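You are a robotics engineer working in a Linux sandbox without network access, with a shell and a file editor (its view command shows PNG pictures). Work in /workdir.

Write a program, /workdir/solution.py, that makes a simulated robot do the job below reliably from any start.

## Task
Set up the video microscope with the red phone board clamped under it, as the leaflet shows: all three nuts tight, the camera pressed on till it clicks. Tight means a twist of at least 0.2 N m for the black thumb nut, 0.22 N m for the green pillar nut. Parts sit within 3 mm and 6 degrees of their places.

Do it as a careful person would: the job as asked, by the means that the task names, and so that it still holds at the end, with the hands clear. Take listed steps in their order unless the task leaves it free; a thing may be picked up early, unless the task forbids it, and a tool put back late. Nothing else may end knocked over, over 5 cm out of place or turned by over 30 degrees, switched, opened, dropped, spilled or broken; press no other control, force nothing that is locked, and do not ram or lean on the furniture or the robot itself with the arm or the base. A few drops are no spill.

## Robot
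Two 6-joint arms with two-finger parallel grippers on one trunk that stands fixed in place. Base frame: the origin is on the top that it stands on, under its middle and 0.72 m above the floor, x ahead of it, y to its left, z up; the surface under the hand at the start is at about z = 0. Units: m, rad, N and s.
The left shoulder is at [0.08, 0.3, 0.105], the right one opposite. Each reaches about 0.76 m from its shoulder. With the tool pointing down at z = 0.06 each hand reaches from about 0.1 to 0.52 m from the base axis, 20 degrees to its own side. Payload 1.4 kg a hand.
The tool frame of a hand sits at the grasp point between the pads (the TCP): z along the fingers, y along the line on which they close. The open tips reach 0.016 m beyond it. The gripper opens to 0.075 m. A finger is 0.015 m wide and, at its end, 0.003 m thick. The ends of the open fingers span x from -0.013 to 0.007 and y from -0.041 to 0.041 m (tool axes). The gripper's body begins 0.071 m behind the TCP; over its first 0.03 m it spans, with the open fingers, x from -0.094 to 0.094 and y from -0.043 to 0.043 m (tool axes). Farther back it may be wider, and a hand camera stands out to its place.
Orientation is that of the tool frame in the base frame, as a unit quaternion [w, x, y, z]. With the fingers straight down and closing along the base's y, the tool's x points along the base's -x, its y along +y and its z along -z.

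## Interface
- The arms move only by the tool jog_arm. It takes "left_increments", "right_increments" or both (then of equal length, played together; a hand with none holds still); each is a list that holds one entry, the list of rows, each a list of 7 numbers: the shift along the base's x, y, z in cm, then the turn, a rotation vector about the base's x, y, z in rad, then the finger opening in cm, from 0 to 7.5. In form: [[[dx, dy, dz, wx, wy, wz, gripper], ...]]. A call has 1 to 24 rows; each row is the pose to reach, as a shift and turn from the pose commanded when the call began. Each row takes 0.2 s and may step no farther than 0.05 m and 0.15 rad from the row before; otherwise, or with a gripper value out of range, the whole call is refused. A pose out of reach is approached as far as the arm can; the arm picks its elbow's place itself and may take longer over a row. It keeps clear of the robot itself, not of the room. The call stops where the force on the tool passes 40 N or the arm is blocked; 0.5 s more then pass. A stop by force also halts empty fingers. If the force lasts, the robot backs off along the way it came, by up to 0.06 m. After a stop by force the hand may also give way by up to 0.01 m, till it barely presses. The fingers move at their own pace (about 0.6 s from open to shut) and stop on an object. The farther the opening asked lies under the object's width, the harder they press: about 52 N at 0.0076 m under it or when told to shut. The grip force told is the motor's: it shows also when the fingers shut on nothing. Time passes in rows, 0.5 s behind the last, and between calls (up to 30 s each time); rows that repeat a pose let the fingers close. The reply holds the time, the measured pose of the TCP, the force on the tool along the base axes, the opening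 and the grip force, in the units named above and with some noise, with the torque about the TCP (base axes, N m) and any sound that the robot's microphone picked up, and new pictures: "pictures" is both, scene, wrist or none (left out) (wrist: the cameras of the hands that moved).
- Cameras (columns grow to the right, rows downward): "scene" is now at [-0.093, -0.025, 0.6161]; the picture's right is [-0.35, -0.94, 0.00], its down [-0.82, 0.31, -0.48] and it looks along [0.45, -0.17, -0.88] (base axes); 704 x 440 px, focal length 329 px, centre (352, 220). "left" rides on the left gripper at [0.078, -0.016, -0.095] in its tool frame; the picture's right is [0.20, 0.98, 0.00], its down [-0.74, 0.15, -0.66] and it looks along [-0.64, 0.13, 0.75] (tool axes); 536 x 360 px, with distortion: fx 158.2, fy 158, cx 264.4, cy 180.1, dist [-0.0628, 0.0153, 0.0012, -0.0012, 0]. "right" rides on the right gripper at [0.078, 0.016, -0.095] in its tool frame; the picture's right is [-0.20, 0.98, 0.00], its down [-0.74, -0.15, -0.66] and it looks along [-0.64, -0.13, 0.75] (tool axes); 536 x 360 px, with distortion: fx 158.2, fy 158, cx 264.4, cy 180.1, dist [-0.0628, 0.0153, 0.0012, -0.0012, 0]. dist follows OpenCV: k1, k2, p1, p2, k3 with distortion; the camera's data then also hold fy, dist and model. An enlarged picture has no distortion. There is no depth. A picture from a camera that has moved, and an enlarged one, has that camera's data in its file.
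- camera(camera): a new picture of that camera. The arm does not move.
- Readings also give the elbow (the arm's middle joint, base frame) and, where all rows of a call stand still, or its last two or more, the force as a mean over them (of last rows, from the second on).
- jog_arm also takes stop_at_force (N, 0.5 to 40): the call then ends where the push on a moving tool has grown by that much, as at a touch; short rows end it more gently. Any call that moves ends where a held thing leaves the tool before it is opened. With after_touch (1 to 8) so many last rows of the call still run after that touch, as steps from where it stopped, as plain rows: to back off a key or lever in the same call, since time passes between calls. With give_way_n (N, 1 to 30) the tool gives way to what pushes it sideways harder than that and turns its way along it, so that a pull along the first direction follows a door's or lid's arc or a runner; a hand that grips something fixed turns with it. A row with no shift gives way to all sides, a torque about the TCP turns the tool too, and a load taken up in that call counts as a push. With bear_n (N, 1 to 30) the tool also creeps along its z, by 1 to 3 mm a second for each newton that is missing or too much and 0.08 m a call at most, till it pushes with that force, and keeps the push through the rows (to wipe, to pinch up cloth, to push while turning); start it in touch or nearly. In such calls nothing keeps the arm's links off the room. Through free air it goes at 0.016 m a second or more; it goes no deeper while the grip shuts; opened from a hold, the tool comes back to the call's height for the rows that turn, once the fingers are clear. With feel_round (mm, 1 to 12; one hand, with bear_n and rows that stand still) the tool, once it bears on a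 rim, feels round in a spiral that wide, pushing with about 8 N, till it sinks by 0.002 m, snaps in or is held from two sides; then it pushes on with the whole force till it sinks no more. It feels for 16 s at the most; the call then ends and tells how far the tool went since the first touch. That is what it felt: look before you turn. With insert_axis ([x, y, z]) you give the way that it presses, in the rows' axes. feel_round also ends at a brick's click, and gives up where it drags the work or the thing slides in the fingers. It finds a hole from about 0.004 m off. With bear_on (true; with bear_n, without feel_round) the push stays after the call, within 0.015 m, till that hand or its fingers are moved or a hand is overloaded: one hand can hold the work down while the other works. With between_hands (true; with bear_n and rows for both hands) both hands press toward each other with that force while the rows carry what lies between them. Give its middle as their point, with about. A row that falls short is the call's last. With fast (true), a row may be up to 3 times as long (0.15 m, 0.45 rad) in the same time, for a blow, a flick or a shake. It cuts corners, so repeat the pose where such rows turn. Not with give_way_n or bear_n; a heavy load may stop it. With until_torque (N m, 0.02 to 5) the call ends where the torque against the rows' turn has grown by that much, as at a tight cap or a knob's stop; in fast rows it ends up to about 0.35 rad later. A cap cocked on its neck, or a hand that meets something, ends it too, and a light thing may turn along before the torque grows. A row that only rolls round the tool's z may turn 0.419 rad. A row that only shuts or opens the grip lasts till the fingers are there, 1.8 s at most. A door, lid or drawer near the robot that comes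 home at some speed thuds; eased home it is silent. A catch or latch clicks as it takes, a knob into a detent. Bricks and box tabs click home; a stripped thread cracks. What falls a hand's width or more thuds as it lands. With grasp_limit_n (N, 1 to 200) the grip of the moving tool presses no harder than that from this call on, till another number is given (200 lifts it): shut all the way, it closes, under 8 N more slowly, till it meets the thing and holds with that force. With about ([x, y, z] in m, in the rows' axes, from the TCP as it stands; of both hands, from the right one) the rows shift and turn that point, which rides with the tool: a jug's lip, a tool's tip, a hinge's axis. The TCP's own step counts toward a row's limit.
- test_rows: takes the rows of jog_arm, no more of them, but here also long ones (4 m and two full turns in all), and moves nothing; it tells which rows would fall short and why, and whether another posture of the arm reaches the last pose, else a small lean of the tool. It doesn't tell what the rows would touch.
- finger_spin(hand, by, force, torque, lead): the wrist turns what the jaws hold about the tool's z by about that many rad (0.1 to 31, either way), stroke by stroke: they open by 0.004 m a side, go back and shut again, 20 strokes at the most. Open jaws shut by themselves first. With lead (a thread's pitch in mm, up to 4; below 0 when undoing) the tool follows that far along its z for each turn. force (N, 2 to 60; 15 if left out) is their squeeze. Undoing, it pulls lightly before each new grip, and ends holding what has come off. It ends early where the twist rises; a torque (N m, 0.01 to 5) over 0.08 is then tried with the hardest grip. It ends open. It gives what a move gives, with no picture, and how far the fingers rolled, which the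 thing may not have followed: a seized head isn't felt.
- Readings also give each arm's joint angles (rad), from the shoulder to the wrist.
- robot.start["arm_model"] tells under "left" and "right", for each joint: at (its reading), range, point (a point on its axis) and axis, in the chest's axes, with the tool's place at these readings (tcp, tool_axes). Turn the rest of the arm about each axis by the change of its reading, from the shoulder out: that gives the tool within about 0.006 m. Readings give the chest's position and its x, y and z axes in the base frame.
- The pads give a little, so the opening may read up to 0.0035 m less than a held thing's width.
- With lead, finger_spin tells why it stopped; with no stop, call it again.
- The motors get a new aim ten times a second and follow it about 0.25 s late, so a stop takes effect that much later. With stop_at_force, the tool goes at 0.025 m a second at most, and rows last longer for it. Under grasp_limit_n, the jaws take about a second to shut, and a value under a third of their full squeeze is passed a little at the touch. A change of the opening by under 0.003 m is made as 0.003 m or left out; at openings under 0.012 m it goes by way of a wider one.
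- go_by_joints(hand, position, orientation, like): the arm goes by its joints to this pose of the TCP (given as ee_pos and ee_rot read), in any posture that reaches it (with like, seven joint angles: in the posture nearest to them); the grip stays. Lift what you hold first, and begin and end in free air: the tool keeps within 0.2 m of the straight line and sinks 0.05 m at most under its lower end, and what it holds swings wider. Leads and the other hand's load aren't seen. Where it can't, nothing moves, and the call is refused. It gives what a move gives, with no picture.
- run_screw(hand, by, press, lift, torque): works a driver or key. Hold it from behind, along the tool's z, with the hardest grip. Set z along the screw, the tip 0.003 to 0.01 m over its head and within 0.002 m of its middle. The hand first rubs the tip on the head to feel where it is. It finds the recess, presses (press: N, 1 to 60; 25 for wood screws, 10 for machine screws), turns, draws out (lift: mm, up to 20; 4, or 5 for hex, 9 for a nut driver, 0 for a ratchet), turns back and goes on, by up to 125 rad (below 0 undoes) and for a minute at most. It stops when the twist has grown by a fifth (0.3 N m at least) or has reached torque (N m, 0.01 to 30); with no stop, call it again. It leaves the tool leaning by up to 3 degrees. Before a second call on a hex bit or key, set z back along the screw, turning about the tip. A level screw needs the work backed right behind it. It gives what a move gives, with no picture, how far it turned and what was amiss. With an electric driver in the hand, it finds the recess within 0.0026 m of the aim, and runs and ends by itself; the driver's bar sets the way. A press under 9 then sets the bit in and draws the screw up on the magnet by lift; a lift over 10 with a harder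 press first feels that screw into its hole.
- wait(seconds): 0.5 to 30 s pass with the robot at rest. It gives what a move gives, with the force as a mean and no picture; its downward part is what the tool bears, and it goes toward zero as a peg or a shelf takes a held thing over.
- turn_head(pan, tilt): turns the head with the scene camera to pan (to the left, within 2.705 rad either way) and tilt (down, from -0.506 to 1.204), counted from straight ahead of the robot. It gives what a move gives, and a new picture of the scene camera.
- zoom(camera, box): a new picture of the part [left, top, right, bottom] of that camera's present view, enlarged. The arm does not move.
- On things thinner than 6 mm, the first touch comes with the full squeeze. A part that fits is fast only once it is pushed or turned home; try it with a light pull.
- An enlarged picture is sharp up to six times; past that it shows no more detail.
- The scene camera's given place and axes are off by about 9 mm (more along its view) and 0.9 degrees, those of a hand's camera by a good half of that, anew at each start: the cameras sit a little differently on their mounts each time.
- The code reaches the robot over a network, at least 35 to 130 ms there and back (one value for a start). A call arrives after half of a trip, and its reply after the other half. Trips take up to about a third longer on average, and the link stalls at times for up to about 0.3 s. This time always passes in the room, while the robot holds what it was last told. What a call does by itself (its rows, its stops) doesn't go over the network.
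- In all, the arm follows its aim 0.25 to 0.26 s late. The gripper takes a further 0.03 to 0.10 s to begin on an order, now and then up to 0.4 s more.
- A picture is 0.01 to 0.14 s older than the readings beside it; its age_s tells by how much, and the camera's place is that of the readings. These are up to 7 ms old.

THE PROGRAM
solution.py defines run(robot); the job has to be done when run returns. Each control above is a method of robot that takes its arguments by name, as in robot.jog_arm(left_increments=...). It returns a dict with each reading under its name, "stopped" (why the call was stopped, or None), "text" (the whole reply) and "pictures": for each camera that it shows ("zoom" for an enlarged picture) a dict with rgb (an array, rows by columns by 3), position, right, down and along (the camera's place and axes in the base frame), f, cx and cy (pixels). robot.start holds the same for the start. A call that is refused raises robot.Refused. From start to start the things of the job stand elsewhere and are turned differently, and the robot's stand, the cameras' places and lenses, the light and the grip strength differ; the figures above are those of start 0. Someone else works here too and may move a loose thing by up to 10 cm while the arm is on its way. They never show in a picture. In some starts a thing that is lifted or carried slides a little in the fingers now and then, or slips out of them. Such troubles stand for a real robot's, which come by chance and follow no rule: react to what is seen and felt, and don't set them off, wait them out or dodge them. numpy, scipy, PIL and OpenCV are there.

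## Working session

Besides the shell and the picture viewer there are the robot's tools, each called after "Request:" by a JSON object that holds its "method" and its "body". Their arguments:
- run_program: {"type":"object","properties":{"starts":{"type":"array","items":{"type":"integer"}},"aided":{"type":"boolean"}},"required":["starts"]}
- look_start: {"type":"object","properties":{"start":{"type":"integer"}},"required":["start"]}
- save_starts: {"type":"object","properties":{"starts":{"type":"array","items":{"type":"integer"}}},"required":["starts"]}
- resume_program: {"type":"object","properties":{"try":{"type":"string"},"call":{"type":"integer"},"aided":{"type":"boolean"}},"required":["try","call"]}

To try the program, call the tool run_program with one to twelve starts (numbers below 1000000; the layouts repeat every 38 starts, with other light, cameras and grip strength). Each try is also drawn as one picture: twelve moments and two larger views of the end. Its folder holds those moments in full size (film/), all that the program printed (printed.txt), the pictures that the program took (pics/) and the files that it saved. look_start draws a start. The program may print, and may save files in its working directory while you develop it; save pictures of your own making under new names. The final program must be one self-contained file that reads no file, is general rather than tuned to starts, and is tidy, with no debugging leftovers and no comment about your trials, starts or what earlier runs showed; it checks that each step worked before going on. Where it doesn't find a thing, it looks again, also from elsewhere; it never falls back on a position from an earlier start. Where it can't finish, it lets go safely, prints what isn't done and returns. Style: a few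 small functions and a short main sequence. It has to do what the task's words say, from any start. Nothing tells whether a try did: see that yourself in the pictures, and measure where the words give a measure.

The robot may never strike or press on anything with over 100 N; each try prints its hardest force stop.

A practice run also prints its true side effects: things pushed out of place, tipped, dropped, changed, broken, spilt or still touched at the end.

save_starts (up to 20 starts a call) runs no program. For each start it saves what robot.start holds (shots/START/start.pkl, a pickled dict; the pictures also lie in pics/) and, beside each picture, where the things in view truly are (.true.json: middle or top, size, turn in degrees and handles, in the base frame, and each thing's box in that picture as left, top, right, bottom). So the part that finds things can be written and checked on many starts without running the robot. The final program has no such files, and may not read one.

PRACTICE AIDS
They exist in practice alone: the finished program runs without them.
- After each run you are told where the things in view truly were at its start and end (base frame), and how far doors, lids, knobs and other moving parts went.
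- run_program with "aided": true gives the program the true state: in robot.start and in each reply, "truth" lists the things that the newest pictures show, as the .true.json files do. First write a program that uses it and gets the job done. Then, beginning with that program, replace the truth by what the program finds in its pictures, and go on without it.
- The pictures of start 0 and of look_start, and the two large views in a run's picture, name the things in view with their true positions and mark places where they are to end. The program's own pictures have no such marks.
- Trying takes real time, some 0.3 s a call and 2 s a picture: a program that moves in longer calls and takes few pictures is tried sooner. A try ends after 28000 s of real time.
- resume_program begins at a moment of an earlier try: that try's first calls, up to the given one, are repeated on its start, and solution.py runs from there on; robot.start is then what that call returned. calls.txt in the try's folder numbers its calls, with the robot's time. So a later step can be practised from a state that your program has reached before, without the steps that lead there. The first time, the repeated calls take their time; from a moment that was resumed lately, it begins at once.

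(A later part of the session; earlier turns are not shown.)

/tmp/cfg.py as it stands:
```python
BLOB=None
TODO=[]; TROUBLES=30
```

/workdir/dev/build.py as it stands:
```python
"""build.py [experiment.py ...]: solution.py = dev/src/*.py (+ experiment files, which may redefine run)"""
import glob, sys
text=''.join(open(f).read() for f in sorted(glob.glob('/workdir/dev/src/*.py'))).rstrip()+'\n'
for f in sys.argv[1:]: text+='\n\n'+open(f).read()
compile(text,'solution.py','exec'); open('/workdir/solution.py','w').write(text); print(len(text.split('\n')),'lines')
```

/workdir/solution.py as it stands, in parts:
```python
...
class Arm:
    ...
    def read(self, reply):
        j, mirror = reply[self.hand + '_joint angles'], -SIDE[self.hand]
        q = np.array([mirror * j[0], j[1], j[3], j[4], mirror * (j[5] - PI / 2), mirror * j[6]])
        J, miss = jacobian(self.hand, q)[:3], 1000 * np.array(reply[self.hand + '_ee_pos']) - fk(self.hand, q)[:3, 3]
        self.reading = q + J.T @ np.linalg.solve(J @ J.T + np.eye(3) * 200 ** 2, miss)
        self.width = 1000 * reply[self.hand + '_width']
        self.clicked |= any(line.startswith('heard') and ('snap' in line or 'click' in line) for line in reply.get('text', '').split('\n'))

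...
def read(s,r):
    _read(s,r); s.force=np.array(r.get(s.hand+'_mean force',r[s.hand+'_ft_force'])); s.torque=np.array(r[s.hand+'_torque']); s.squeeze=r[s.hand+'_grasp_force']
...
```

```bash
cd /workdir && cat dev/exp/dbg.py dev/exp/main1.py dev/go.py dev/sum.py
```

```text
# ---- development instrumentation
import re, pickle, time, base64, zlib, traceback, sys
np.set_printoptions(precision=2,suppress=True,linewidth=200)
class D: fits=[]; calls=0; log=open('dbg.txt','w'); n=0; pics=True; truth={}; t=0; bench=None; last=None
def L(*a): D.log.write(f'[{D.calls} {D.t:.0f}s] '+' '.join(map(str,a))+'\n'); D.log.flush()
class Spy:
    def __init__(s,r): s.__dict__['r']=r
    def __getattr__(s,k):
        f=getattr(s.r,k)
        if not callable(f) or k=='Refused': return f
        def g(**kw):
            o=f(**kw); D.calls+=1; D.t=o.get('time',D.t)
            if k!='zoom': D.last=o
            for t in o.get('truth',[]):
                c=1000*np.array(t['centre']); old=D.truth.setdefault(t['name'],[])
                if old and min(norm(c-u) for u in old)>12 and not any(a.held and key_of(a.held)==TRUTH.get(t['name'],[0])[0] for a in (D.bench.arms if D.bench else [])): L('MOVED',t['name'],c.round(),t['foot_top_z'])
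                if not old or min(norm(c-u) for u in old)>12: old.append(c)
            if k!='zoom':
                odd=[l for l in o['text'].split('\n') if l.strip() and not re.match(r'(left|right)_(ee_pos|ee_rot|ft_force|torque|width|grasp_force|joint angles|elbow|mean force)|chest|head|time|stops so far|truth|taken|(left|right) joints allow',l)]
                if odd: L('TEXT',k,odd)
            return o
        return g
def overlay(view,items,others=()):
    im=np.clip(view.rgb,0,255).astype('u1')[:,:,::-1].copy()
    for k,(shape,T) in enumerate(items):
        e=Edges(view,shape,T,[it for j,it in enumerate(items) if j!=k]+list(others))
        if len(e.local)==0: continue
        px,off,w=e.peaks(T,5); good=(w*np.exp(-0.5*(off/1.3)**2)).max(1)>0.3
        for u,g in zip(px,good): cv2.circle(im,(int(round(u[0])),int(round(u[1]))),1,(0,255,0) if g else (0,0,255),-1)
    return im
def fmt(g): return '('+' '.join(f'{v:.1f}' for v in g[:3])+' | '+' '.join(f'{math.degrees(v):.1f}' for v in g[3:])+')'
_locate=locate
def locate(view,shape,T,cov,others):
    f=_locate(view,shape,T,cov,others); D.fits.append((f,T,cov,others)); del D.fits[:-2]; return f
_see=Bench.see
_learn=Bench.learn
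def learn(self,camera,thing,fit): D.used=fit; return _learn(self,camera,thing,fit)
Bench.learn=learn
def see(self,view,camera,thing,*a,**k):
    D.fits=[]; D.used=None
    ok=_see(self,view,camera,thing,*a,**k); far=len(D.fits)>1 and D.used is D.fits[1][0]; f,T,cov,others=D.fits[far]; D.n+=1
    if far: L(f'FAR #{D.n}',camera.name[0],thing.name,f'{D.fits[0][0].score:.2f}/{D.fits[0][0].count} -> {f.score:.2f}/{f.count}',fmt(gap(T,f.T)))
    L(f'see#{D.n} {camera.name[0]} {thing.name}: {"ok" if ok else "NO"} sc {f.score:.2f} n {f.count} moved',fmt(gap(T,f.T)),'sd',fmt(np.sqrt(np.diag(cov))),f'px/mm {view.scale(thing.middle):.1f}')
    if ok and camera.name and thing.name!='fingers' and view.rgb.shape[1]<1000:
        nm=lambda sh: next((k for k,v in SHAPES.items() if v is sh),None) or ('fingers',sh.solids[0].corners[:,1].min()*2-6,1.5)
        with open('obs.pkl','ab') as fo: pickle.dump(dict(n=D.n,name=thing.name,shape=nm(thing.shape),cam=camera.name,jpg=cv2.imencode('.jpg',np.clip(view.rgb,0,255).astype('u1'),[1,95])[1],f=view.f,centre=view.centre,C=view.T,T=f.T,cov=cov,others=[(nm(sh),U) for sh,U in others]),fo)
    if D.pics:
        im=overlay(view,[(thing.shape,f.T)],others); cv2.putText(im,f'{D.n} {thing.name} {f.score:.2f}',(4,16),0,0.55,(255,0,255),2); cv2.imwrite(f's{D.n:04d}.jpg',im,[1,85])
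    return ok
Bench.see=see
_find=Survey.find
def find(self,*a,**k):
    m,f=_find(self,*a,**k); L(f'  find merit {m:.2f}',f.T[:3,3].round() if f else None); return m,f
Survey.find=find
TRUTH={'teal board cradle':('cradle',90,(0,0)),'red phone board':('board',90,(0,0)),'gold board clamp':('clamp',-90,(0,-0.5)),'black thumb nut':('thumb',0,(0,0)),'green pillar nut':('green',0,(0,0)),
'thick silver washer':('washer',0,(0,0)),'long black spacer':('long',0,(0,0)),'short orange spacer':('orange',0,(0,0)),'white ring lamp':('lamp',90,(-48.5,0)),'grey focus arm':('focus',90,(-47,0)),
'black monitor bracket':('bracket',90,(0,-64)),'black zoom lens':('lens',0,(0,0)),'blue microscope camera':('camera',0,(0,0)),'small white monitor':('monitor',90,(0,0))}
def truth_pose(t):
    n,dy,m=TRUTH[t['name']]; R=rz(math.radians(t['yaw']+dy)); p=1000*np.array(t['centre'],float); p[2]=1000*t['foot_top_z'][0]
    return n,pose(p-R@[m[0],m[1],0],R)
def key_of(p): return next((k for k in ('holder','cradle','board','clamp','thumb','green','washer','long','orange','lamp','focus','bracket','lens','camera','monitor') if k in p.name),'')
def compare(bench,things):
    tr=[truth_pose(t) for t in bench.robot.camera(camera='scene').get('truth',[]) if t['name'] in TRUTH]
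    for p in things:
        c=[T for n,T in tr if n==key_of(p)]
        if c:
            T=min(c,key=lambda T:norm(T[:3,3]-p.T[:3,3])); e=gap(T,p.T); s=2*PI/p.symmetry; e[5]=(yaw_of(p.T)-yaw_of(T)+s/2)%s-s/2; e[3:5]=0
            L('TRUTH',p.name,'at',T[:3,3].round(),'err',fmt(e))
SHAPES={k:v for k,v in globals().items() if isinstance(v,Shape)}
def save(name,state):
    import io
    class P(pickle.Pickler):
        def persistent_id(s,o):
            if isinstance(o,Spy): return 'robot'
            if isinstance(o,Shape): return next((k for k,v in SHAPES.items() if v is o),'STAND')
            if isinstance(o,dict) and hasattr(o.get('rgb'),'shape'): return ('lens',{k:(v if k!='rgb' else v.shape) for k,v in o.items()})
            if isinstance(o,Survey): return ('none',)
            if isinstance(o,Clutter): return ('clutter',o.height.astype('u1'))
            if type(o).__module__==Bench.__module__ and False: return None
            if isinstance(o,type) and o.__module__==Bench.__module__: return ('class',o.__name__)
    f=io.BytesIO(); P(f,2).dump(state); open(f'ck_{name}_{D.calls}.z','wb').write(zlib.compress(f.getvalue())); L('CHECKPOINT',name,D.calls)
def restore(robot,blob):
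    import io
    cache={}
    class U(pickle.Unpickler):
        def persistent_load(s,i):
            if i=='robot': return robot
            if isinstance(i,str): return SHAPES[i]
            if i[0]=='none': return None
            if i[0]=='class': return globals()[i[1]]
            if i[0]=='lens': return dict(i[1],rgb=np.zeros(i[1]['rgb'],'u1'))
            c=Clutter.__new__(Clutter); c.set_heights(i[1].astype(int)); return c
    bench,stand,parts=U(io.BytesIO(zlib.decompress(base64.b64decode(blob)))).load()
    class B:
        belief=Belief(); things=[]
        def add(s,t): s.things.append(t); return t
    b=B(); b.stand=b.add(Thing(b.belief,'stand',STAND)); bench.stand=stand
    for t in bench.things: t.__dict__.setdefault('seated',False)
    add_kit(b); bench.plan=None
    for a in bench.arms: a.foot=pose((60,300*SIDE[a.hand],0))
    for p,n in zip(parts,b.things[1:]):
        host=p.seat.host; p.pinches=n.pinches; p.failed=[]; p.seat=replace(n.seat,host=host)
        for k,v in n.__dict__.items(): p.__dict__.setdefault(k,v)
    bench.surveys=[]; keep=bench.clutter; Clutter.__init__=lambda s,_: s.set_heights(keep.height)
    return bench,stand,parts
def errs(bench):
    for a in bench.arms: L(a.hand,'joint err mrad',(a.errors[:6]*1000).round(),'sd',(1000*np.sqrt(np.diag(bench.belief.P)[a.slot][:6])).round(),'cam',a.camera.local[:3,3])
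    L('head',fmt(gap(np.eye(4),bench.head.local)))

_read=Arm.read
def read(s,r):
    _read(s,r); s.force=np.array(r.get(s.hand+'_mean force',r[s.hand+'_ft_force'])); s.torque=np.array(r[s.hand+'_torque']); s.squeeze=r[s.hand+'_grasp_force']
Arm.read=read
_settle=Arm.settle
def settle(self,T,*a,**k):
    n=D.calls; _settle(self,T,*a,**k); L('  settle',self.hand[0],D.calls-n,'calls, miss',fmt(gap(T,self.T)),'F',self.force,'sag',(1000*self.sag).round() if self.sag.any() else '')
Arm.settle=settle
_grip=Arm.grip
def grip(self,*a,**k):
    _grip(self,*a,**k); L('  grip',a,f'width {self.width:.1f} squeeze {self.squeeze}')
Arm.grip=grip
def plan_str(part,pl): return f"{pl.arm.hand} pinch {part.pinches.index(pl.pinch)} tilt {math.degrees(math.asin(-pl.grasp[2,0])):.0f}{'s%.0f'%math.degrees(pl.skew) if pl.skew else ''} drop {pl.drop:.0f} sweep {math.degrees(pl.sweep):.0f} cost {pl.cost:.1f}"
def snap(bench,name,pts,cam=None):
    v=(cam or bench.head).zoom(pts,15); cv2.imwrite(name+'.jpg',np.clip(v.rgb,0,255).astype('u1')[:,:,::-1])
_Survey=Survey.__init__; VIEWS=[]
def _init(s,camera,view,bodies):
    _Survey(s,camera,view,bodies); b=D.bench
    if b is None or not hasattr(b.robot,'camera'): return
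    VIEWS.append(dict(cam=camera.name,rgb=cv2.imencode('.jpg',np.clip(view.rgb,0,255).astype('u1')[:,:,::-1],[1,97])[1],f=view.f,centre=view.centre,T=view.told,q=[a.q for a in b.arms],truth=b.robot.camera(camera=camera.name).get('truth',[])))
    pickle.dump(VIEWS,open('views.pkl','wb'))
Survey.__init__=_init
L('WALL',time.strftime('%H:%M:%S'))
def off(plan):
    part=plan.part; e=gap(plan.goal,part.T); return fmt(e)
def _trace(name,method):
    f=globals()[name]
    def g(*a,**k):
        plan=next(x for x in a if isinstance(x,Plan)); arm=plan.arm; _s=getattr(arm,method); n=D.calls
        def send(*b,**kk):
            try: _s(*b,**kk)
            finally:
                if name!='screw_down' or arm.opening==0: L(f'    {name}: off',off(plan),'aim',gap(arm.T,arm.aimed)[:3].round(1),'F',arm.force,'T',arm.torque if name!='slide' else '',f'w {arm.width:.1f}')
        setattr(arm,method,send)
        try: r=f(*a,**k); L('  ',name.upper(),D.calls-n,f'drop {plan.drop:.0f}'); return r
        finally: delattr(arm,method)
    globals()[name]=g
_trace('slide','line'); _trace('screw_down','send'); _trace('press_on','send')
_wiggle=wiggle
def wiggle(bench,plan,T,size,depth,hopping=False):
    _wiggle(bench,plan,T,size,depth,hopping); L('WIGGLE' if size==4 else 'TAMP' if size>4 else 'ROCK',key_of(plan.part),'hop' if hopping else 'ros',off(plan),f'level {plan.part.seat.snug:.1f} rest {resting_height(plan):.1f} F',plan.arm.force)
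_choose=choose
def choose(bench,part):
    t=time.process_time(); plan=_choose(bench,part); part=plan.part; L('=====',part.name,plan_str(part,plan),'' if plan.stopover is None else f'STOPOVER {plan.stopover[:2,3]}','from',part.T[:3,3].round(),f'cpu {time.process_time()-t:.0f}'); return plan
_lift=lift
def lift(bench,plan): _lift(bench,plan); L('in hand',fmt(gap(inv(plan.grasp),plan.part.local)))
_find_again=find_again
def find_again(bench,thing):
    L('SEARCH',thing.name); n=len(VIEWS); _find_again(bench,thing); L('FOUND',thing.name,thing.T[:3,3].round(),'views',len(VIEWS)-n)
def truth_of(bench,part,cam):
    return [t for t in (bench.robot.camera(camera=cam).get('truth',[]) if TRUE else []) if TRUTH.get(t['name'],[0])[0]==key_of(part) and norm(1000*np.array(t['centre'])[:2]-part.middle[:2])<25]
_check=check
def check(bench,plan):
    part=plan.part; _check(bench,plan); L('RESULT',part.name,part.seated,off(plan),*[f"TRUE {(1000*np.array(t['foot_top_z'])).round()}" for t in truth_of(bench,part,plan.arm.hand)])
def print(*a):
    L('TROUBLE',*a,'in',[f.name for f in traceback.extract_tb(sys.exc_info()[2]) if f.name not in ('g','install','advance')]); D.troubles+=1
    if D.troubles>TROUBLES: raise RuntimeError('too many troubles')
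D.troubles=0; TRUE=True; TROUBLES=12; TODO=range(16)
def run(robot):
    robot=Spy(robot)
    try:
        if BLOB: bench,stand,parts=restore(robot,BLOB); D.calls=CALL; D.bench=bench
        else:
            D.bench=bench=Bench(robot); add_kit(bench); parts=bench.parts; stand=bench.stand
            for a in bench.arms: rise(a)
            survey_table(bench); L('MISSING',[t.name for t in bench.things if not t.found])
            if not stand.found: find_again(bench,stand)
            calibrate(bench); L('STAND',stand.T[:2,3].round(),round(math.degrees(yaw_of(stand.T))))
        for k,part in enumerate(parts):
            if part.seated or k not in TODO: continue
            save(str(k),(bench,stand,parts))
            try: install(bench,part)
            except Hopeless as t:
                L('TROUBLE',t)
                if k in (0,6,7,8,9,10) or any(a.held for a in bench.arms): raise
                L('SKIP',part.name)
        save('end',(bench,stand,parts)); finish(bench)
        L('DONE',f'cpu {time.process_time():.0f}',time.strftime('%H:%M:%S'))
    except Exception: L('FAILED',traceback.format_exc()); sys.stdout.write(traceback.format_exc()[-150:])
"""go.py MAIN 'python settings' [checkpoint file]"""
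import sys,base64,subprocess,re
t='BLOB=None\n'
if len(sys.argv)>3: t=f"BLOB={base64.b64encode(open(sys.argv[3],'rb').read())!r}\nCALL={re.findall(r'_(\d+)\.z',sys.argv[3])[0]}\n"
open('/tmp/cfg.py','w').write(t+sys.argv[2]+'\n')
open('/tmp/main.py','w').write(open(f'/workdir/dev/exp/{sys.argv[1]}.py').read().replace('exec(MAIN1)',open('/workdir/dev/exp/main1.py').read()))
subprocess.run(['python3','/workdir/dev/build.py','/workdir/dev/exp/dbg.py','/tmp/main.py','/tmp/cfg.py'])
"""sum.py [RUNNUMBER] [starts...] : compact summary of a batch"""
import sys,glob,re,os
n=sys.argv[1] if len(sys.argv)>1 else sorted(glob.glob('/workdir/runs/*_start*'))[-1].split('/')[-1][:3]
for d in sorted(glob.glob(f'/workdir/runs/{int(n):03d}_start*'),key=lambda d:int(d.split('start')[-1])):
    if sys.argv[2:] and d.split('start')[-1] not in sys.argv[2:]: continue
    if not os.path.exists(d+'/dbg.txt'): print(d,'no log'); continue
    out=[]; taps=0; t0=0
    short=lambda s:next((k for k in ('cradle','board','clamp','thumb','green','washer','long','orange','lamp','focus','bracket','lens','camera','monitor') if k in s),s)[:5]
    for l in open(d+'/dbg.txt'):
        m=re.match(r'\[(\d+) (\d+)s\] +(.*)',l)
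        if not m:
            if out and out[-1].startswith('FAILED'): out[-1]='FAILED '+l.strip()[:150] if l.strip() else out[-1]
            continue
        c,t,s=int(m[1]),int(m[2]),m[3]
        if s.startswith('====='):
            g=re.match(r'===== (.*) (left|right) pinch (\d+) tilt (\S+) drop (\d+) sweep (\d+) cost ([\d.]+) (\S*)',s)
            out.append(f"\n  {short(g[1])}@{c} {g[2][0]}{g[3]}t{g[4]}"+(f'd{g[5]}' if g[5]!='0' else '')+(' '+g[8][:4] if g[8] not in('','from') else '')); taps=0; t0=t
        elif s.startswith('WIGGLE'): taps+=1
        elif s.startswith(('TAMP','ROCK')): out.append(s[:4].lower())
        elif s.startswith('SLIDE') and float(s.split()[-1])>8: out.append('fell'+s.split()[-1])
        elif s.startswith('RESULT'):
            g=re.match(r'RESULT .* (True|False) \((\S+) (\S+) (\S+) \| (\S+) (\S+) (\S+)\)(.*)',s); ok=g[1]=='True'
            big=max(abs(float(g[k])) for k in (2,3,4))>1.2
            out.append(('ok' if ok else 'BAD')+(f' taps{taps}' if taps>1 else '')+(f' ({g[2]} {g[3]} {g[4]})' if big or not ok else '')+(g[8] if not ok else ''))
        elif s.startswith('TROUBLE'): out.append(f'!{c} '+s[8:].replace('; trying again','').replace("'",'')[:130])
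        elif s.startswith('FAR'): out.append('far'+s.split()[1]+s.split()[2]+s[s.index('('):s.index('|')]+')')
        elif s.startswith('MOVED') and t0 and ('board' not in s or 'phone' in s): out.append('moved:'+short(s))
        elif s.startswith('TEXT') and 'heard' in s and 'snap' not in s: out.append(f'heard{c}:'+re.search(r'heard:? *([^\']*)',s)[1][:20])
        elif s.startswith(('MISSING','STAND','SEARCH','FOUND','DONE','SKIP')) and s!='MISSING []': out.append(s[:70]+(f' {t}s' if s[0]=='D' else ''))
        elif s.startswith('FAILED'): out.append('FAILED')
    strip=lambda o:re.sub(r'^!\d+','',o)
    out=[o for k,o in enumerate(out) if o.startswith(('\n','ok','BAD')) or strip(o) not in map(strip,out[max(k-(12 if o.startswith('moved') else 2),0):k])]
    text=' '.join(out)
    text=re.sub(r'\n  (\w+)@\d+ (\S+) ok(?= *(\n|$))',r' |\1 \2',text)
    print(d.split('/')[-1],text)
```

```bash
cd /workdir && python3 dev/go.py main1 'TODO=range(16); TROUBLES=45' && python3 -c "import ast;ast.parse(open('solution.py').read())" && python3 -m pyflakes solution.py 2>/dev/null | head; wc solution.py; df -h /workdir | tail -1
```

```text
2283 lines
  2282  13828 115044 solution.py
/dev/vda        252G  4.4G   77G   6% /
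```

Request:
{"method": "run_program", "body": {"starts": [2,3,4,6,9,12,15,16], "aided": true}}

```text
start 2: the program ran to its end; ended at 1857 s after 949 calls; force stops 0; side effects: none; picture: runs/040_start2/film.png
truly, at the start (base frame, m): teal board cradle middle [0.435, 0.07, 0.004], turned -80.0 degrees; red phone board middle [0.339, 0.079, 0.01], turned -88.0 degrees; gold board clamp middle [0.255, 0.052, 0.004], turned 66.0 degrees; gold board clamp middle [0.239, 0.147, 0.004], turned 92.0 degrees; long black spacer middle [0.173, 0.203, 0.028], turned -18.0 degrees; short orange spacer middle [0.432, -0.091, 0.01], turned 176.0 degrees; white ring lamp middle [0.392, -0.519, 0.011], turned -158.0 degrees; grey focus arm middle [0.232, -0.336, 0.02], turned -142.0 degrees; black zoom lens middle [0.603, -0.022, 0.043], turned -57.0 degrees; black monitor bracket middle [0.184, -0.498, 0.012], turned -52.0 degrees; thick silver washer middle [0.354, -0.37, 0.003], turned 11.0 degrees; small white monitor middle [0.529, 0.098, 0.043], turned -98.0 degrees; black thumb nut middle [0.59, 0.129, 0.008], turned -84.0 degrees; black thumb nut middle [0.524, -0.039, 0.008], turned -174.0 degrees; blue microscope camera middle [0.591, -0.153, 0.02], turned 60.0 degrees; green pillar nut middle [0.44, -0.193, 0.008], turned 7.0 degrees
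truly, at the end (base frame, m): teal board cradle middle [0.277, -0.135, 0.02], turned -90.0 degrees; red phone board middle [0.355, 0.084, 0.009], turned -75.0 degrees; gold board clamp middle [0.277, -0.07, 0.026], turned 90.0 degrees; gold board clamp middle [0.277, -0.2, 0.026], turned -90.0 degrees; long black spacer middle [0.36, -0.135, 0.043], turned -90.0 degrees; short orange spacer middle [0.36, -0.135, 0.103], turned -180.0 degrees; white ring lamp middle [0.311, -0.135, 0.082], turned -90.0 degrees; grey focus arm middle [0.313, -0.135, 0.132], turned -90.0 degrees; black zoom lens middle [0.276, -0.136, 0.137], turned -38.0 degrees; black monitor bracket middle [0.361, -0.199, 0.164], turned -89.0 degrees; thick silver washer middle [0.36, -0.135, 0.179], turned 97.0 degrees; small white monitor middle [0.361, -0.219, 0.196], turned -89.0 degrees; black thumb nut middle [0.277, -0.201, 0.038], turned -93.0 degrees; black thumb nut middle [0.277, -0.069, 0.038], turned -126.0 degrees; blue microscope camera middle [0.276, -0.136, 0.19], turned 105.0 degrees; green pillar nut middle [0.36, -0.135, 0.189], turned -139.0 degrees

start 3: the program ran to its end; ended at 1876 s after 904 calls; force stops 0; side effects: none; picture: runs/040_start3/film.png
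truly, at the start (base frame, m): teal board cradle middle [0.152, 0.154, 0.004], turned 60.0 degrees; red phone board middle [0.444, 0.111, 0.01], turned -100.0 degrees; gold board clamp middle [0.163, -0.039, 0.004], turned 15.0 degrees; gold board clamp middle [0.167, 0.038, 0.004], turned -80.0 degrees; long black spacer middle [0.303, 0.232, 0.028], turned -64.0 degrees; short orange spacer middle [0.459, 0.253, 0.01], turned -35.0 degrees; white ring lamp middle [0.312, -0.235, 0.011], turned -90.0 degrees; grey focus arm middle [0.434, -0.439, 0.02], turned 99.0 degrees; black zoom lens middle [0.347, -0.317, 0.043], turned 166.0 degrees; black monitor bracket middle [0.218, -0.419, 0.012], turned -51.0 degrees; thick silver washer middle [0.129, -0.245, 0.003], turned -83.0 degrees; small white monitor middle [0.563, 0.016, 0.043], turned -120.0 degrees; black thumb nut middle [0.461, -0.007, 0.008], turned -79.0 degrees; black thumb nut middle [0.593, -0.09, 0.008], turned -147.0 degrees; blue microscope camera middle [0.473, -0.095, 0.02], turned -22.0 degrees; green pillar nut middle [0.429, -0.314, 0.008], turned -133.0 degrees
truly, at the end (base frame, m): teal board cradle middle [0.277, -0.085, 0.02], turned 90.0 degrees; red phone board middle [0.277, -0.086, 0.023], turned 90.0 degrees; gold board clamp middle [0.277, -0.151, 0.026], turned -90.0 degrees; gold board clamp middle [0.277, -0.019, 0.026], turned 90.0 degrees; white ring lamp middle [0.311, -0.086, 0.082], turned -89.0 degrees; grey focus arm middle [0.313, -0.086, 0.132], turned -89.0 degrees; black zoom lens middle [0.277, -0.086, 0.137], turned -149.0 degrees; black monitor bracket middle [0.361, -0.149, 0.164], turned -89.0 degrees; thick silver washer middle [0.361, -0.085, 0.179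], turned -158.0 degrees; small white monitor middle [0.361, -0.169, 0.196], turned -89.0 degrees; black thumb nut middle [0.277, -0.019, 0.038], turned -51.0 degrees; black thumb nut middle [0.277, -0.151, 0.038], turned -92.0 degrees; blue microscope camera middle [0.277, -0.086, 0.19], turned -49.0 degrees; green pillar nut middle [0.36, -0.085, 0.189], turned 82.0 degrees

start 4: the program ran to its end; ended at 1793 s after 908 calls; force stops 0; side effects: none; picture: runs/040_start4/film.png
truly, at the start (base frame, m): teal board cradle middle [0.311, 0.17, 0.004], turned 91.0 degrees; red phone board middle [0.328, 0.051, 0.01], turned -87.0 degrees; gold board clamp middle [0.467, 0.141, 0.004], turned -64.0 degrees; gold board clamp middle [0.43, -0.034, 0.004], turned -18.0 degrees; long black spacer middle [0.179, -0.086, 0.028], turned -23.0 degrees; short orange spacer middle [0.638, -0.031, 0.01], turned 63.0 degrees; white ring lamp middle [0.256, -0.282, 0.011], turned -88.0 degrees; grey focus arm middle [0.329, -0.379, 0.02], turned -109.0 degrees; black zoom lens middle [0.443, -0.328, 0.043], turned 2.0 degrees; black monitor bracket middle [0.235, -0.553, 0.012], turned -73.0 degrees; thick silver washer middle [0.563, -0.055, 0.003], turned -140.0 degrees; small white monitor middle [0.507, 0.039, 0.043], turned -109.0 degrees; black thumb nut middle [0.453, 0.23, 0.008], turned 60.0 degrees; black thumb nut middle [0.401, 0.246, 0.008], turned -3.0 degrees; blue microscope camera middle [0.482, -0.201, 0.02], turned -158.0 degrees; green pillar nut middle [0.436, -0.459, 0.008], turned 154.0 degrees
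truly, at the end (base frame, m): teal board cradle middle [0.277, -0.135, 0.02], turned 90.0 degrees; red phone board middle [0.277, -0.135, 0.023], turned 90.0 degrees; gold board clamp middle [0.277, -0.2, 0.026], turned -90.0 degrees; gold board clamp middle [0.277, -0.069, 0.026], turned 90.0 degrees; long black spacer middle [0.36, -0.135, 0.043], turned 1.0 degrees; white ring lamp middle [0.311, -0.136, 0.082], turned -89.0 degrees; grey focus arm middle [0.313, -0.136, 0.132], turned -88.0 degrees; black zoom lens middle [0.276, -0.138, 0.137], turned 33.0 degrees; black monitor bracket middle [0.362, -0.199, 0.164], turned -88.0 degrees; thick silver washer middle [0.36, -0.135, 0.179], turned 158.0 degrees; small white monitor middle [0.363, -0.219, 0.196], turned -87.0 degrees; black thumb nut middle [0.277, -0.201, 0.038], turned 40.0 degrees; black thumb nut middle [0.277, -0.069, 0.038], turned -11.0 degrees; blue microscope camera middle [0.276, -0.138, 0.19], turned 169.0 degrees; green pillar nut middle [0.36, -0.135, 0.189], turned 115.0 degrees

start 6: the program ran to its end; ended at 6254 s after 3500 calls; force stops 0; side effects: none; picture: runs/040_start6/film.png
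truly, at the start (base frame, m): teal board cradle middle [0.45, -0.11, 0.004], turned 111.0 degrees; red phone board middle [0.397, 0.106, 0.01], turned -98.0 degrees; gold board clamp middle [0.282, 0.254, 0.004], turned 11.0 degrees; gold board clamp middle [0.667, 0.079, 0.004], turned -62.0 degrees; long black spacer middle [0.491, 0.193, 0.028], turned -161.0 degrees; short orange spacer middle [0.416, 0.248, 0.01], turned -81.0 degrees; white ring lamp middle [0.312, -0.235, 0.011], turned -90.0 degrees; grey focus arm middle [0.339, -0.346, 0.02], turned 25.0 degrees; black zoom lens middle [0.477, -0.471, 0.043], turned 1.0 degrees; black monitor bracket middle [0.181, -0.476, 0.012], turned 22.0 degrees; thick silver washer middle [0.422, -0.014, 0.003], turned -108.0 degrees; small white monitor middle [0.515, 0.068, 0.043], turned -106.0 degrees; black thumb nut middle [0.287, 0.197, 0.008], turned 168.0 degrees; black thumb nut middle [0.585, 0.113, 0.008], turned -118.0 degrees; blue microscope camera middle [0.443, -0.3, 0.02], turned -179.0 degrees; green pillar nut middle [0.432, -0.234, 0.008], turned 138.0 degrees
truly, at the end (base frame, m): teal board cradle middle [0.277, -0.085, 0.02], turned -90.0 degrees; red phone board middle [0.28, -0.085, 0.023], turned -87.0 degrees; gold board clamp middle [0.277, -0.019, 0.026], turned 91.0 degrees; gold board clamp middle [0.278, -0.151, 0.027], turned -93.0 degrees; white ring lamp middle [0.311, -0.085, 0.082], turned -90.0 degrees; grey focus arm middle [0.313, -0.084, 0.132], turned -91.0 degrees; black zoom lens middle [0.503, -0.351, 0.022], turned -57.0 degrees; black monitor bracket middle [0.359, -0.149, 0.164], turned -91.0 degrees; thick silver washer middle [0.36, -0.085, 0.179], turned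 -80.0 degrees; small white monitor middle [0.515, 0.068, 0.043], turned -106.0 degrees; black thumb nut middle [0.276, -0.019, 0.038], turned 85.0 degrees; black thumb nut middle [0.277, -0.151, 0.039], turned -50.0 degrees; blue microscope camera middle [0.443, -0.3, 0.02], turned -179.0 degrees; green pillar nut middle [0.36, -0.085, 0.189], turned -22.0 degrees; blue press pad middle [0.253, 0.357, 0.003], turned -92.0 degrees; white collar middle [0.33, 0.405, 0.005], turned -90.0 degrees
TROUBLES: raise RuntimeError('too many troubles')
                            ^^^^^^^^^^^^^^^^^^^^^^^^^^^^^^^^^^^^^^^
RuntimeError: too many troubles

start 9: the program ran to its end; ended at 2555 s after 1324 calls; force stops 1, the hardest at 40 N; side effects: mi base was pushed out of place; picture: runs/040_start9/film.png
truly, at the start (base frame, m): teal board cradle middle [0.468, -0.009, 0.004], turned -37.0 degrees; red phone board middle [0.306, 0.141, 0.01], turned -61.0 degrees; gold board clamp middle [0.332, 0.272, 0.004], turned 118.0 degrees; gold board clamp middle [0.21, 0.062, 0.004], turned 48.0 degrees; long black spacer middle [0.066, 0.164, 0.028], turned 148.0 degrees; short orange spacer middle [0.587, 0.029, 0.01], turned 42.0 degrees; white ring lamp middle [0.461, -0.217, 0.011], turned -3.0 degrees; grey focus arm middle [0.263, -0.315, 0.02], turned -82.0 degrees; black zoom lens middle [0.359, -0.405, 0.043], turned 23.0 degrees; black monitor bracket middle [0.237, -0.502, 0.012], turned -89.0 degrees; thick silver washer middle [0.365, -0.251, 0.003], turned 118.0 degrees; small white monitor middle [0.53, 0.12, 0.043], turned -61.0 degrees; black thumb nut middle [0.421, 0.107, 0.008], turned 2.0 degrees; black thumb nut middle [0.052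, 0.103, 0.008], turned -128.0 degrees; blue microscope camera middle [0.413, -0.491, 0.02], turned 25.0 degrees; green pillar nut middle [0.184, -0.231, 0.008], turned -100.0 degrees
truly, at the end (base frame, m): teal board cradle middle [0.356, -0.252, 0.02], turned -145.0 degrees; red phone board middle [0.356, -0.252, 0.023], turned 35.0 degrees; gold board clamp middle [0.41, -0.215, 0.026], turned 35.0 degrees; gold board clamp middle [0.301, -0.291, 0.026], turned -146.0 degrees; long black spacer middle [0.302, -0.095, 0.02], turned -48.0 degrees; short orange spacer middle [0.603, 0.016, 0.01], turned 37.0 degrees; white ring lamp middle [0.467, -0.332, 0.011], turned -32.0 degrees; grey focus arm middle [0.219, -0.363, 0.02], turned -138.0 degrees; black monitor bracket middle [0.235, -0.503, 0.012], turned -91.0 degrees; thick silver washer middle [0.382, -0.427, 0.003], turned 135.0 degrees; small white monitor middle [0.505, 0.166, 0.043], turned -53.0 degrees; black thumb nut middle [0.41, -0.215, 0.038], turned 175.0 degrees; black thumb nut middle [0.301, -0.29, 0.038], turned -52.0 degrees; blue microscope camera middle [0.423, -0.502, 0.02], turned 24.0 degrees; green pillar nut middle [0.184, -0.231, 0.008], turned -100.0 degrees; microscope leaflet middle [0.627, -0.419, 0.133], turned -83.0 degrees
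8, in install
    raise Hopeless(f'the {part.name} could not be put in its place')
<run_path>.Hopeless: the long spacer could not be put in its place

start 12: the program ran to its end; ended at 2050 s after 991 calls; force stops 0; side effects: none; picture: runs/040_start12/film.png
truly, at the start (base frame, m): teal board cradle middle [0.664, 0.112, 0.004], turned 5.0 degrees; red phone board middle [0.294, 0.223, 0.01], turned -114.0 degrees; gold board clamp middle [0.363, 0.276, 0.004], turned 104.0 degrees; gold board clamp middle [0.556, 0.224, 0.004], turned 95.0 degrees; long black spacer middle [0.185, 0.219, 0.028], turned 127.0 degrees; short orange spacer middle [0.223, 0.314, 0.01], turned 16.0 degrees; white ring lamp middle [0.478, 0.065, 0.011], turned -153.0 degrees; grey focus arm middle [0.237, -0.177, 0.02], turned 61.0 degrees; black zoom lens middle [0.422, -0.238, 0.043], turned 103.0 degrees; black monitor bracket middle [0.271, -0.278, 0.012], turned 2.0 degrees; thick silver washer middle [0.437, -0.059, 0.003], turned 17.0 degrees; small white monitor middle [0.469, 0.22, 0.043], turned -109.0 degrees; black thumb nut middle [0.093, 0.011, 0.008], turned 119.0 degrees; black thumb nut middle [0.119, 0.108, 0.008], turned 158.0 degrees; blue microscope camera middle [0.364, -0.402, 0.02], turned 117.0 degrees; green pillar nut middle [0.578, -0.017, 0.008], turned 115.0 degrees
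truly, at the end (base frame, m): teal board cradle middle [0.278, 0.015, 0.02], turned -90.0 degrees; red phone board middle [0.278, 0.015, 0.023], turned 90.0 degrees; gold board clamp middle [0.278, 0.081, 0.026], turned 91.0 degrees; gold board clamp middle [0.278, -0.05, 0.026], turned -90.0 degrees; long black spacer middle [0.361, 0.016, 0.043], turned 180.0 degrees; short orange spacer middle [0.36, 0.016, 0.103], turned 0.0 degrees; white ring lamp middle [0.312, 0.015, 0.082], turned -90.0 degrees; grey focus arm middle [0.313, 0.016, 0.132], turned -90.0 degrees; black zoom lens middle [0.277, 0.016, 0.137], turned 146.0 degrees; black monitor bracket middle [0.36, -0.048, 0.164], turned -90.0 degrees; thick silver washer middle [0.361, 0.016, 0.179], turned 13.0 degrees; small white monitor middle [0.361, -0.068, 0.196], turned -90.0 degrees; black thumb nut middle [0.278, -0.05, 0.038], turned -85.0 degrees; black thumb nut middle [0.277, 0.082, 0.038], turned -175.0 degrees; blue microscope camera middle [0.277, 0.016, 0.19], turned -169.0 degrees; green pillar nut middle [0.361, 0.016, 0.189], turned 34.0 degrees

start 15: the program ran to its end; ended at 3926 s after 1984 calls; force stops 0; side effects: none; picture: runs/040_start15/film.png
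truly, at the start (base frame, m): teal board cradle middle [0.246, 0.273, 0.004], turned -91.0 degrees; red phone board middle [0.335, 0.206, 0.01], turned -82.0 degrees; gold board clamp middle [0.589, 0.228, 0.004], turned -178.0 degrees; gold board clamp middle [0.122, 0.035, 0.004], turned -8.0 degrees; long black spacer middle [0.543, 0.129, 0.028], turned -33.0 degrees; short orange spacer middle [0.541, 0.36, 0.01], turned 8.0 degrees; white ring lamp middle [0.193, -0.384, 0.011], turned -54.0 degrees; grey focus arm middle [0.35, -0.2, 0.02], turned -124.0 degrees; black zoom lens middle [0.467, -0.018, 0.043], turned -127.0 degrees; black monitor bracket middle [0.341, -0.352, 0.012], turned 97.0 degrees; thick silver washer middle [0.182, -0.121, 0.003], turned -19.0 degrees; small white monitor middle [0.45, 0.139, 0.043], turned -93.0 degrees; black thumb nut middle [0.506, 0.19, 0.008], turned 174.0 degrees; black thumb nut middle [0.402, 0.215, 0.008], turned 114.0 degrees; blue microscope camera middle [0.488, -0.128, 0.02], turned 156.0 degrees; green pillar nut middle [0.069, -0.141, 0.008], turned -19.0 degrees
truly, at the end (base frame, m): teal board cradle middle [0.276, 0.015, 0.02], turned -90.0 degrees; red phone board middle [0.276, 0.015, 0.023], turned 90.0 degrees; gold board clamp middle [0.277, 0.08, 0.026], turned 90.0 degrees; gold board clamp middle [0.122, 0.035, 0.004], turned -8.0 degrees; long black spacer middle [0.315, -0.02, 0.036], turned 76.0 degrees; short orange spacer middle [0.541, 0.36, 0.01], turned 8.0 degrees; white ring lamp middle [0.193, -0.384, 0.011], turned -54.0 degrees; grey focus arm middle [0.35, -0.2, 0.02], turned -124.0 degrees; black zoom lens middle [0.467, -0.018, 0.043], turned -127.0 degrees; black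 monitor bracket middle [0.341, -0.352, 0.012], turned 97.0 degrees; thick silver washer middle [0.182, -0.121, 0.003], turned -19.0 degrees; small white monitor middle [0.45, 0.139, 0.043], turned -94.0 degrees; black thumb nut middle [0.277, -0.051, 0.038], turned 125.0 degrees; black thumb nut middle [0.277, 0.081, 0.038], turned 101.0 degrees; blue microscope camera middle [0.488, -0.128, 0.02], turned 156.0 degrees; green pillar nut middle [0.069, -0.141, 0.008], turned -19.0 degrees
8, in install
    raise Hopeless(f'the {part.name} could not be put in its place')
<run_path>.Hopeless: the long spacer could not be put in its place

start 16: the program ran to its end; ended at 1668 s after 860 calls; force stops 0; side effects: none; picture: runs/040_start16/film.png
truly, at the start (base frame, m): teal board cradle middle [0.147, 0.107, 0.004], turned -127.0 degrees; red phone board middle [0.38, 0.283, 0.01], turned -94.0 degrees; gold board clamp middle [0.268, 0.28, 0.004], turned 142.0 degrees; gold board clamp middle [0.174, 0.455, 0.004], turned 5.0 degrees; long black spacer middle [0.177, 0.318, 0.028], turned -179.0 degrees; short orange spacer middle [0.546, 0.197, 0.01], turned -7.0 degrees; white ring lamp middle [0.317, -0.094, 0.011], turned 134.0 degrees; grey focus arm middle [0.468, -0.236, 0.02], turned -91.0 degrees; black zoom lens middle [0.442, 0.161, 0.043], turned 146.0 degrees; black monitor bracket middle [0.264, -0.25, 0.012], turned 175.0 degrees; thick silver washer middle [0.522, 0.125, 0.003], turned 13.0 degrees; small white monitor middle [0.468, 0.321, 0.043], turned -75.0 degrees; black thumb nut middle [0.277, 0.376, 0.008], turned -18.0 degrees; black thumb nut middle [0.361, 0.384, 0.008], turned 48.0 degrees; blue microscope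 camera middle [0.184, -0.049, 0.02], turned -105.0 degrees; green pillar nut middle [0.488, 0.047, 0.008], turned 1.0 degrees
truly, at the end (base frame, m): teal board cradle middle [0.277, 0.115, 0.02], turned -90.0 degrees; red phone board middle [0.277, 0.115, 0.023], turned 90.0 degrees; gold board clamp middle [0.277, 0.18, 0.026], turned 90.0 degrees; gold board clamp middle [0.277, 0.05, 0.026], turned -90.0 degrees; long black spacer middle [0.36, 0.115, 0.043], turned -179.0 degrees; white ring lamp middle [0.311, 0.115, 0.082], turned -89.0 degrees; grey focus arm middle [0.313, 0.114, 0.132], turned -89.0 degrees; black zoom lens middle [0.277, 0.114, 0.137], turned 150.0 degrees; black monitor bracket middle [0.362, 0.051, 0.164], turned -88.0 degrees; thick silver washer middle [0.36, 0.115, 0.179], turned 49.0 degrees; small white monitor middle [0.363, 0.031, 0.196], turned -88.0 degrees; black thumb nut middle [0.277, 0.181, 0.038], turned 26.0 degrees; black thumb nut middle [0.277, 0.049, 0.038], turned -37.0 degrees; blue microscope camera middle [0.276, 0.114, 0.19], turned -77.0 degrees; green pillar nut middle [0.36, 0.115, 0.189], turned -93.0 degrees
```

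```bash
cd /workdir && python3 dev/sum.py 40 2 3 4 12 16
```

```text
040_start2 MISSING ['right thumb nut', 'monitor bracket'] STAND [ 282. -130.] 0 
  cradl@52 l0t20 far#35l(-1.5 -11.3 5.6 ) !57 the teal cradle is not where it was in [fetch] 
  cradl@57 l0t20 far#39s(-4.6 11.2 0.8 ) far#42l(0.1 -10.1 -0.6 ) ok taps2 
  board@90 r0t-10s14 moved:board !101 the fingers did not shut on the red phone board in [fetch, take_hold] 
  board@102 l0t10s-14 !109 the red phone board is not where it was in [fetch] SEARCH red phone board FOUND red phone board [370.  78.   8.] views 1 !112 no hand can take the red phone board as it lies SKIP red phone board  |clamp r0t0  |clamp r0t10 
  thumb@177 r0t30 ok SEARCH right thumb nut FOUND right thumb nut [593. 138.   0.] views 5 
  monit@284 r2t55 STOP far#128r(14.8 0.1 -0.0 ) !290 the monitor is not where it was in [fetch] 
  monit@290 l2t60 STOP 
  monit@296 r0t60 STOP SEARCH monitor FOUND monitor [531. 105.   4.] views 2 
  monit@308 r2t55 STOP far#133r(-0.2 5.1 9.0 ) 
  thumb@330 l0t40 far#136l(2.8 -22.1 4.1 ) !335 the right thumb nut is not where it was in [fetch]  |thumb l0t40 
  long@430 r0t60d24 rock fell23 moved:long ok  |lamp r5t40 
  orang@523 l0t50 far#207s(0.2 6.4 -3.0 ) far#211l(-0.0 -5.3 3.9 ) far#213s(-0.0 4.0 -7.2 ) fell10 moved:orang ok 
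  focus@562 r0t40 ok SEARCH monitor bracket FOUND monitor bracket [ 152. -445.   -0.] views 4 
  brack@626 r0t-20 far#244s(-0.1 -3.1 2.1 ) ok (1.9 0.3 0.4) 
  washe@659 r0t40 ok (0.1 -0.5 1.8) 
  green@694 r0t30 rock ok  |lens r0t45  |camer r0t40 
  monit@863 l1t70 !868 the monitor is not where it was in [fetch] SEARCH monitor FOUND monitor [159. -16.  -0.] views 2 
  monit@876 l4t60 !878 the monitor is not where it was in [fetch] SEARCH monitor FOUND monitor [159. -16.  -0.] views 2 
  monit@886 l0t70 far#368s(5.2 1.2 17.9 ) !902 the monitor has slid too far in the fingers in [deliver, carry, allow_for_slide] far#370s(-5.2 12.0 -21.9 ) moved:monit 
  monit@914 l1t70 far#383s(-0.0 7.1 -10.4 ) far#391s(-0.7 1.0 -7.2 ) ok DONE cpu 245 06:42:35 1857s
040_start3 MISSING ['blue camera'] STAND [276. -81.] 1 
  cradl@53 l0t10 far#36l(-6.7 -3.4 1.5 ) ok  |board l0t10 
  clamp@113 l1t-10 !117 the left gold clamp is not where it was in [fetch] SEARCH left gold clamp FOUND left gold clamp [216.  65.  -0.] views 1 
  clamp@120 r0t0 STOP 
  clamp@141 l0t0 ok (-1.3 0.1 1.5)  |clamp l0t20  |thumb l0t30 
  monit@280 r0t50 STOP 
  thumb@304 l0t50 STOP  |thumb r0t30 
  long@404 l0t60d24 rock fell25 moved:long ok  |lamp r3t30 
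  orang@494 l0t45d12 far#247s(9.2 -6.4 -0.8 ) rock ok 
  focus@534 r0t0 STOP 
  focus@556 r0t40 ok SEARCH blue camera FOUND blue camera [473. -85.  -0.] views 5 
  brack@627 r1t-20 rock ok (2.3 0.3 -0.1)  |washe r0t-30 
  green@690 r0t30 rock ok  |lens r0t45  |camer r0t20 
  monit@858 l0t60 far#426s(-0.9 -0.8 -2.9 ) rock ok (-0.4 0.4 1.5) DONE cpu 195 06:42:24 1876s
040_start4 STAND [ 280. -132.] 1  |cradl l0t20 
  board@86 r0t-10s14 ok tamp ok 
  clamp@131 r0t30 rock ok (-1.0 0.7 2.2)  |clamp l0t30 
  thumb@203 l0t30 moved:thumb !207 the left thumb nut is not where it was in [fetch] SEARCH left thumb nut FOUND left thumb nut [354. 223.  -0.] views 1  |thumb r0t40  |thumb l0t40 
  long@386 l0t60d24 rock fell25 moved:long ok 
  lamp@438 r0t20d60 fell57 moved:lamp ok 
  monit@471 r3t40 STOP 
  orang@494 l0t50s14 STOP 
  orang@515 r0t45d12 fell12 moved:orang ok taps2  |focus r0t20 
  brack@591 r0t-20 moved:brack ok 
  washe@623 l0t50 far#327l(-0.1 -0.6 -0.3 ) ok 
  green@657 r0t30 rock ok  |lens r0t45  |camer r0t20 
  monit@831 l1t70 !836 the monitor is not where it was in [fetch] 
  monit@836 l4t60 far#420l(7.8 -2.5 3.8 ) moved:monit !843 the fingers did not shut on the monitor in [fetch, take_hold] 
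  monit@844 l0t70 !848 the monitor is not where it was in [fetch] SEARCH monitor FOUND monitor [163. -61.   0.] views 3 
  monit@865 l1t70 far#443s(-0.2 1.9 4.0 ) rock !901 the monitor does not go down in [deliver, slide] ok (0.5 0.9 2.2) DONE cpu 197 06:42:02 1792s
040_start12 MISSING ['right gold clamp'] STAND [276.  14.] 0 
  cradl@55 l0t45 STOP  |cradl l0t0  |board l0t0 
  clamp@136 l0t0 far#84s(1.2 -0.5 2.7 ) ok SEARCH right gold clamp FOUND right gold clamp [561. 228.  -0.] views 5 
  clamp@198 l0t-10 STOP 
  clamp@220 l0t0 ok taps2  |thumb r0t10 
  thumb@334 r0t0 ok taps2 
  long@434 r0t60d24 rock fell21 moved:long ok 
  lamp@492 l0t30d48 fell46 moved:lamp ok 
  orang@527 l0t30d36 fell33 moved:orang ok 
  focus@566 r0t0 STOP 
  focus@587 l0t40 moved:focus ok 
  brack@626 r1t0 STOP  |brack l1t40 
  washe@680 r0t40 !696 the washer slipped out of the fingers in [deliver, carry, travel, swing, swing, send] SEARCH washer FOUND washer [439. -62.  -0.] views 1 
  washe@700 l0t30 ok taps2 
  green@737 l0t50 moved:washe ok taps9  |lens r0t45  |camer r0t40 
  monit@926 l3t0 STOP 
  monit@947 r0t40 far#462s(-1.2 -0.1 -3.6 ) rock ok (-1.1 -0.3 1.9) DONE cpu 252 06:45:38 2050s
040_start16 STAND [276. 112.] 0  |cradl l0t0  |board l0t10 
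  clamp@113 l0t0 rock ok  |clamp l0t0  |thumb l0t0  |thumb l0t0 
  long@348 l0t-30d24 fell25 moved:long ok  |lamp l3t30 
  orang@440 l0t30s14 STOP 
  orang@461 r0t45d12 fell11 ok  |focus l1t50 
  brack@542 r0t0 STOP far#269s(5.9 -5.6 0.3 )  |brack r1t45 
  washe@596 r0t45 far#291r(1.6 1.8 3.3 ) ok (0.8 -0.4 1.4) 
  green@631 r0t45 ok (-2.0 -0.2 0.9)  |lens l0t45 
  camer@768 l0t20 ok taps2 (0.5 -0.7 -1.5) 
  monit@813 l0t45 far#398l(-0.5 -1.4 -1.7 ) rock ok (0.5 -0.5 2.0) DONE cpu 171 06:40:35 1668s
```

```bash
cd /workdir && python3 dev/sum.py 40 6 9 15 | cut -c1-900
```

```text
040_start6 MISSING ['right thumb nut'] STAND [277. -84.] 0 
  cradl@54 r0t0 !66 there is no clear way for the arm in [deliver, carry, travel, swing, find] 
  cradl@77 r0t0 far#46s(-0.8 -5.4 0.7 ) far#49r(-0.1 -0.5 -1.9 ) ok 
  board@105 l0t10 ok tamp ok (0.7 -0.4 1.4) ok (0.7 -0.4 1.3) ok (0.7 -0.4 1.3) ok (0.7 -0.4 1.3) 
  clamp@176 l1t30 moved:MOVED ok 
  clamp@209 l0t50s14 STOP !220 the right gold clamp slipped out of the fingers in [lift, lift, line, send] SEARCH right gold clamp FOUND right gold clamp [661.  84.  -0.] views 2 
  clamp@230 l0t50 STOP 
  clamp@251 r0t0 ok (-0.7 -0.5 1.9) 
  thumb@285 l0t0 ok SEARCH right thumb nut FOUND right thumb nut [589. 112.   0.] views 5 
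  thumb@412 l0t-40 STOP  |thumb r0t30 
  long@507 l0t60d24 rock fell26 moved:long ok  |lamp r3t30 
  orang@604 l0t45d12 fell10 ok 
  focus@642 r0t0 STOP far#289r(-2.3 1.3 -0.0 )  |focus r0t20  |brack r0t30 
  washe@735 l0t40 !753 the washer has slid too far in the fingers in [deliver, carry, allow_for_slide] 
  washe@764 r0t40 ok (1.3 -0.5 0.6) 
  green@797 r0t40 !801 the green nut is not where it was in [fetch] SEARCH green nut FOUND green nut [ 434. -231.    0.] views 2 
  green@809 r0t40 !811 the green nut is not where it was in [fetch] SEARCH green nut FOUND green nut [ 433. -231.    0.] views 2  |green r0t20 
  lens@957 r0t45 heard970:thud !971 the zoom lens slipped out of the fingers in [deliver, carry, travel, swing, swing, send] SEARCH zoom lens !1038 the zoom lens is not to be found in [find_again, find_again] !1788 the zoom lens could not be put in its place SKIP zoom lens SEARCH zoom lens !1852 the zoom lens is not to be found in [find_again, find_again] !2679 the blue camera could not be put in its place SKIP blue camera SEARCH zoom lens !2741 the zoom lens is not to be found in [find_again, find_again] FAILED RuntimeError: too many troubles
040_start9 STAND [281. -84.] 0 
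  cradl@52 l0t20 !58 the teal cradle is not where it was in [fetch] SEARCH teal cradle FOUND teal cradle [465. -74.   0.] views 1 
  cradl@61 r0t10 ok taps6  |board l0t10 
  clamp@145 r0t0 rock ok taps2  |clamp l1t-10  |thumb r0t0  |thumb r0t30 
  long@382 l0t-10 STOP 
  long@406 r0t60d24 !550 the long spacer does not go onto its guide in [deliver, enter] moved:board moved:lamp moved:monit moved:thumb 
  long@562 l0t60d24 moved:orang far#265l(-3.2 11.2 -6.7 ) fell24 moved:long BAD (0.0 0.0 0.0) SEARCH long spacer moved:MOVED !688 the long spacer is not to be found in [find_again, find_again] SEARCH long spacer moved:board moved:lamp moved:focus moved:lens moved:washe moved:thumb moved:camer !785 The left arm was held up: stopped in row 6 (left hand): the force on the tool passed its limit at 40 N (the readings are from afte moved:MOVED !817 the long spacer is not to be found in [find_again, find_again] SEARCH long spacer moved:board !1009 the long spacer is not to be found in [find_again, find_again] SEARCH long spacer !1072 the long spacer is not to be found in [find_again, find_again] SEARCH long spacer moved:MOVED !1200 the long spacer is not to be found in [find_again, find_again] SEARCH long spacer !1324 the long spacer could not be put in its place FAILED <run_path>.Hopeless: the
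040_start15 MISSING ['right gold clamp', 'right thumb nut'] STAND [279.  10.] -1  |cradl l0t0 
  board@85 l0t0 ok tamp ok 
  clamp@127 l0t30s-14 STOP 
  clamp@149 l0t0 ok SEARCH right gold clamp moved:thumb !247 the right gold clamp is not to be found in [find_again, find_again] SEARCH right gold clamp moved:MOVED !563 the right gold clamp is not to be found in [find_again, find_again] SEARCH right gold clamp !1077 the right gold clamp could not be put in its place SKIP right gold clamp 
  thumb@1077 l0t30 ok SEARCH right thumb nut FOUND right thumb nut [515. 173.  -0.] views 5  |thumb l0t10 
  long@1260 l0t20 STOP moved:long !1265 the long spacer is not where it was in [fetch] SEARCH long spacer FOUND long spacer [489.  35.   0.] views 1 
  long@1268 l0t40d72 !1270 the long spacer is not where it was in [fetch] SEARCH long spacer FOUND long spacer [470.  14.  -0.] views 1 
  long@1273 r0t30 STOP !1278 the long spacer is not where it was in [fetch] SEARCH long spacer !1347 the long spacer is not to be found in [find_again, find_again] FOUND long spacer [470.  12.   0.] views 5 
  long@1441 l0t20 STOP 
  long@1462 l0t60d24 far#179s(-3.5 -4.6 -5.9 ) far#180l(-4.5 -12.5 0.6 ) rock far#207l(-11.4 -19.5 0.7 ) far#209s(-7.2 -14.1 -3.0 ) BAD (-10.0 -20.1 -5.4) TRUE [16. 71.] 
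  long@1533 r0t60d24 far#218s(-1.4 -1.8 -4.5 ) far#219r(6.6 13.7 -2.3 ) far#221r(0.7 2.0 5.5 ) far#223s(-0.9 -3.2 -6.2 ) rock fell22 moved:long BAD (0.0 -0.0 0.0) SEARCH long spacer !1663 the long spacer is not to be found in [find_again, find_again] !1984 the long spacer could not be put in its place FAILED <run_path>.Hopeless: the long spacer could not be put in its place
```

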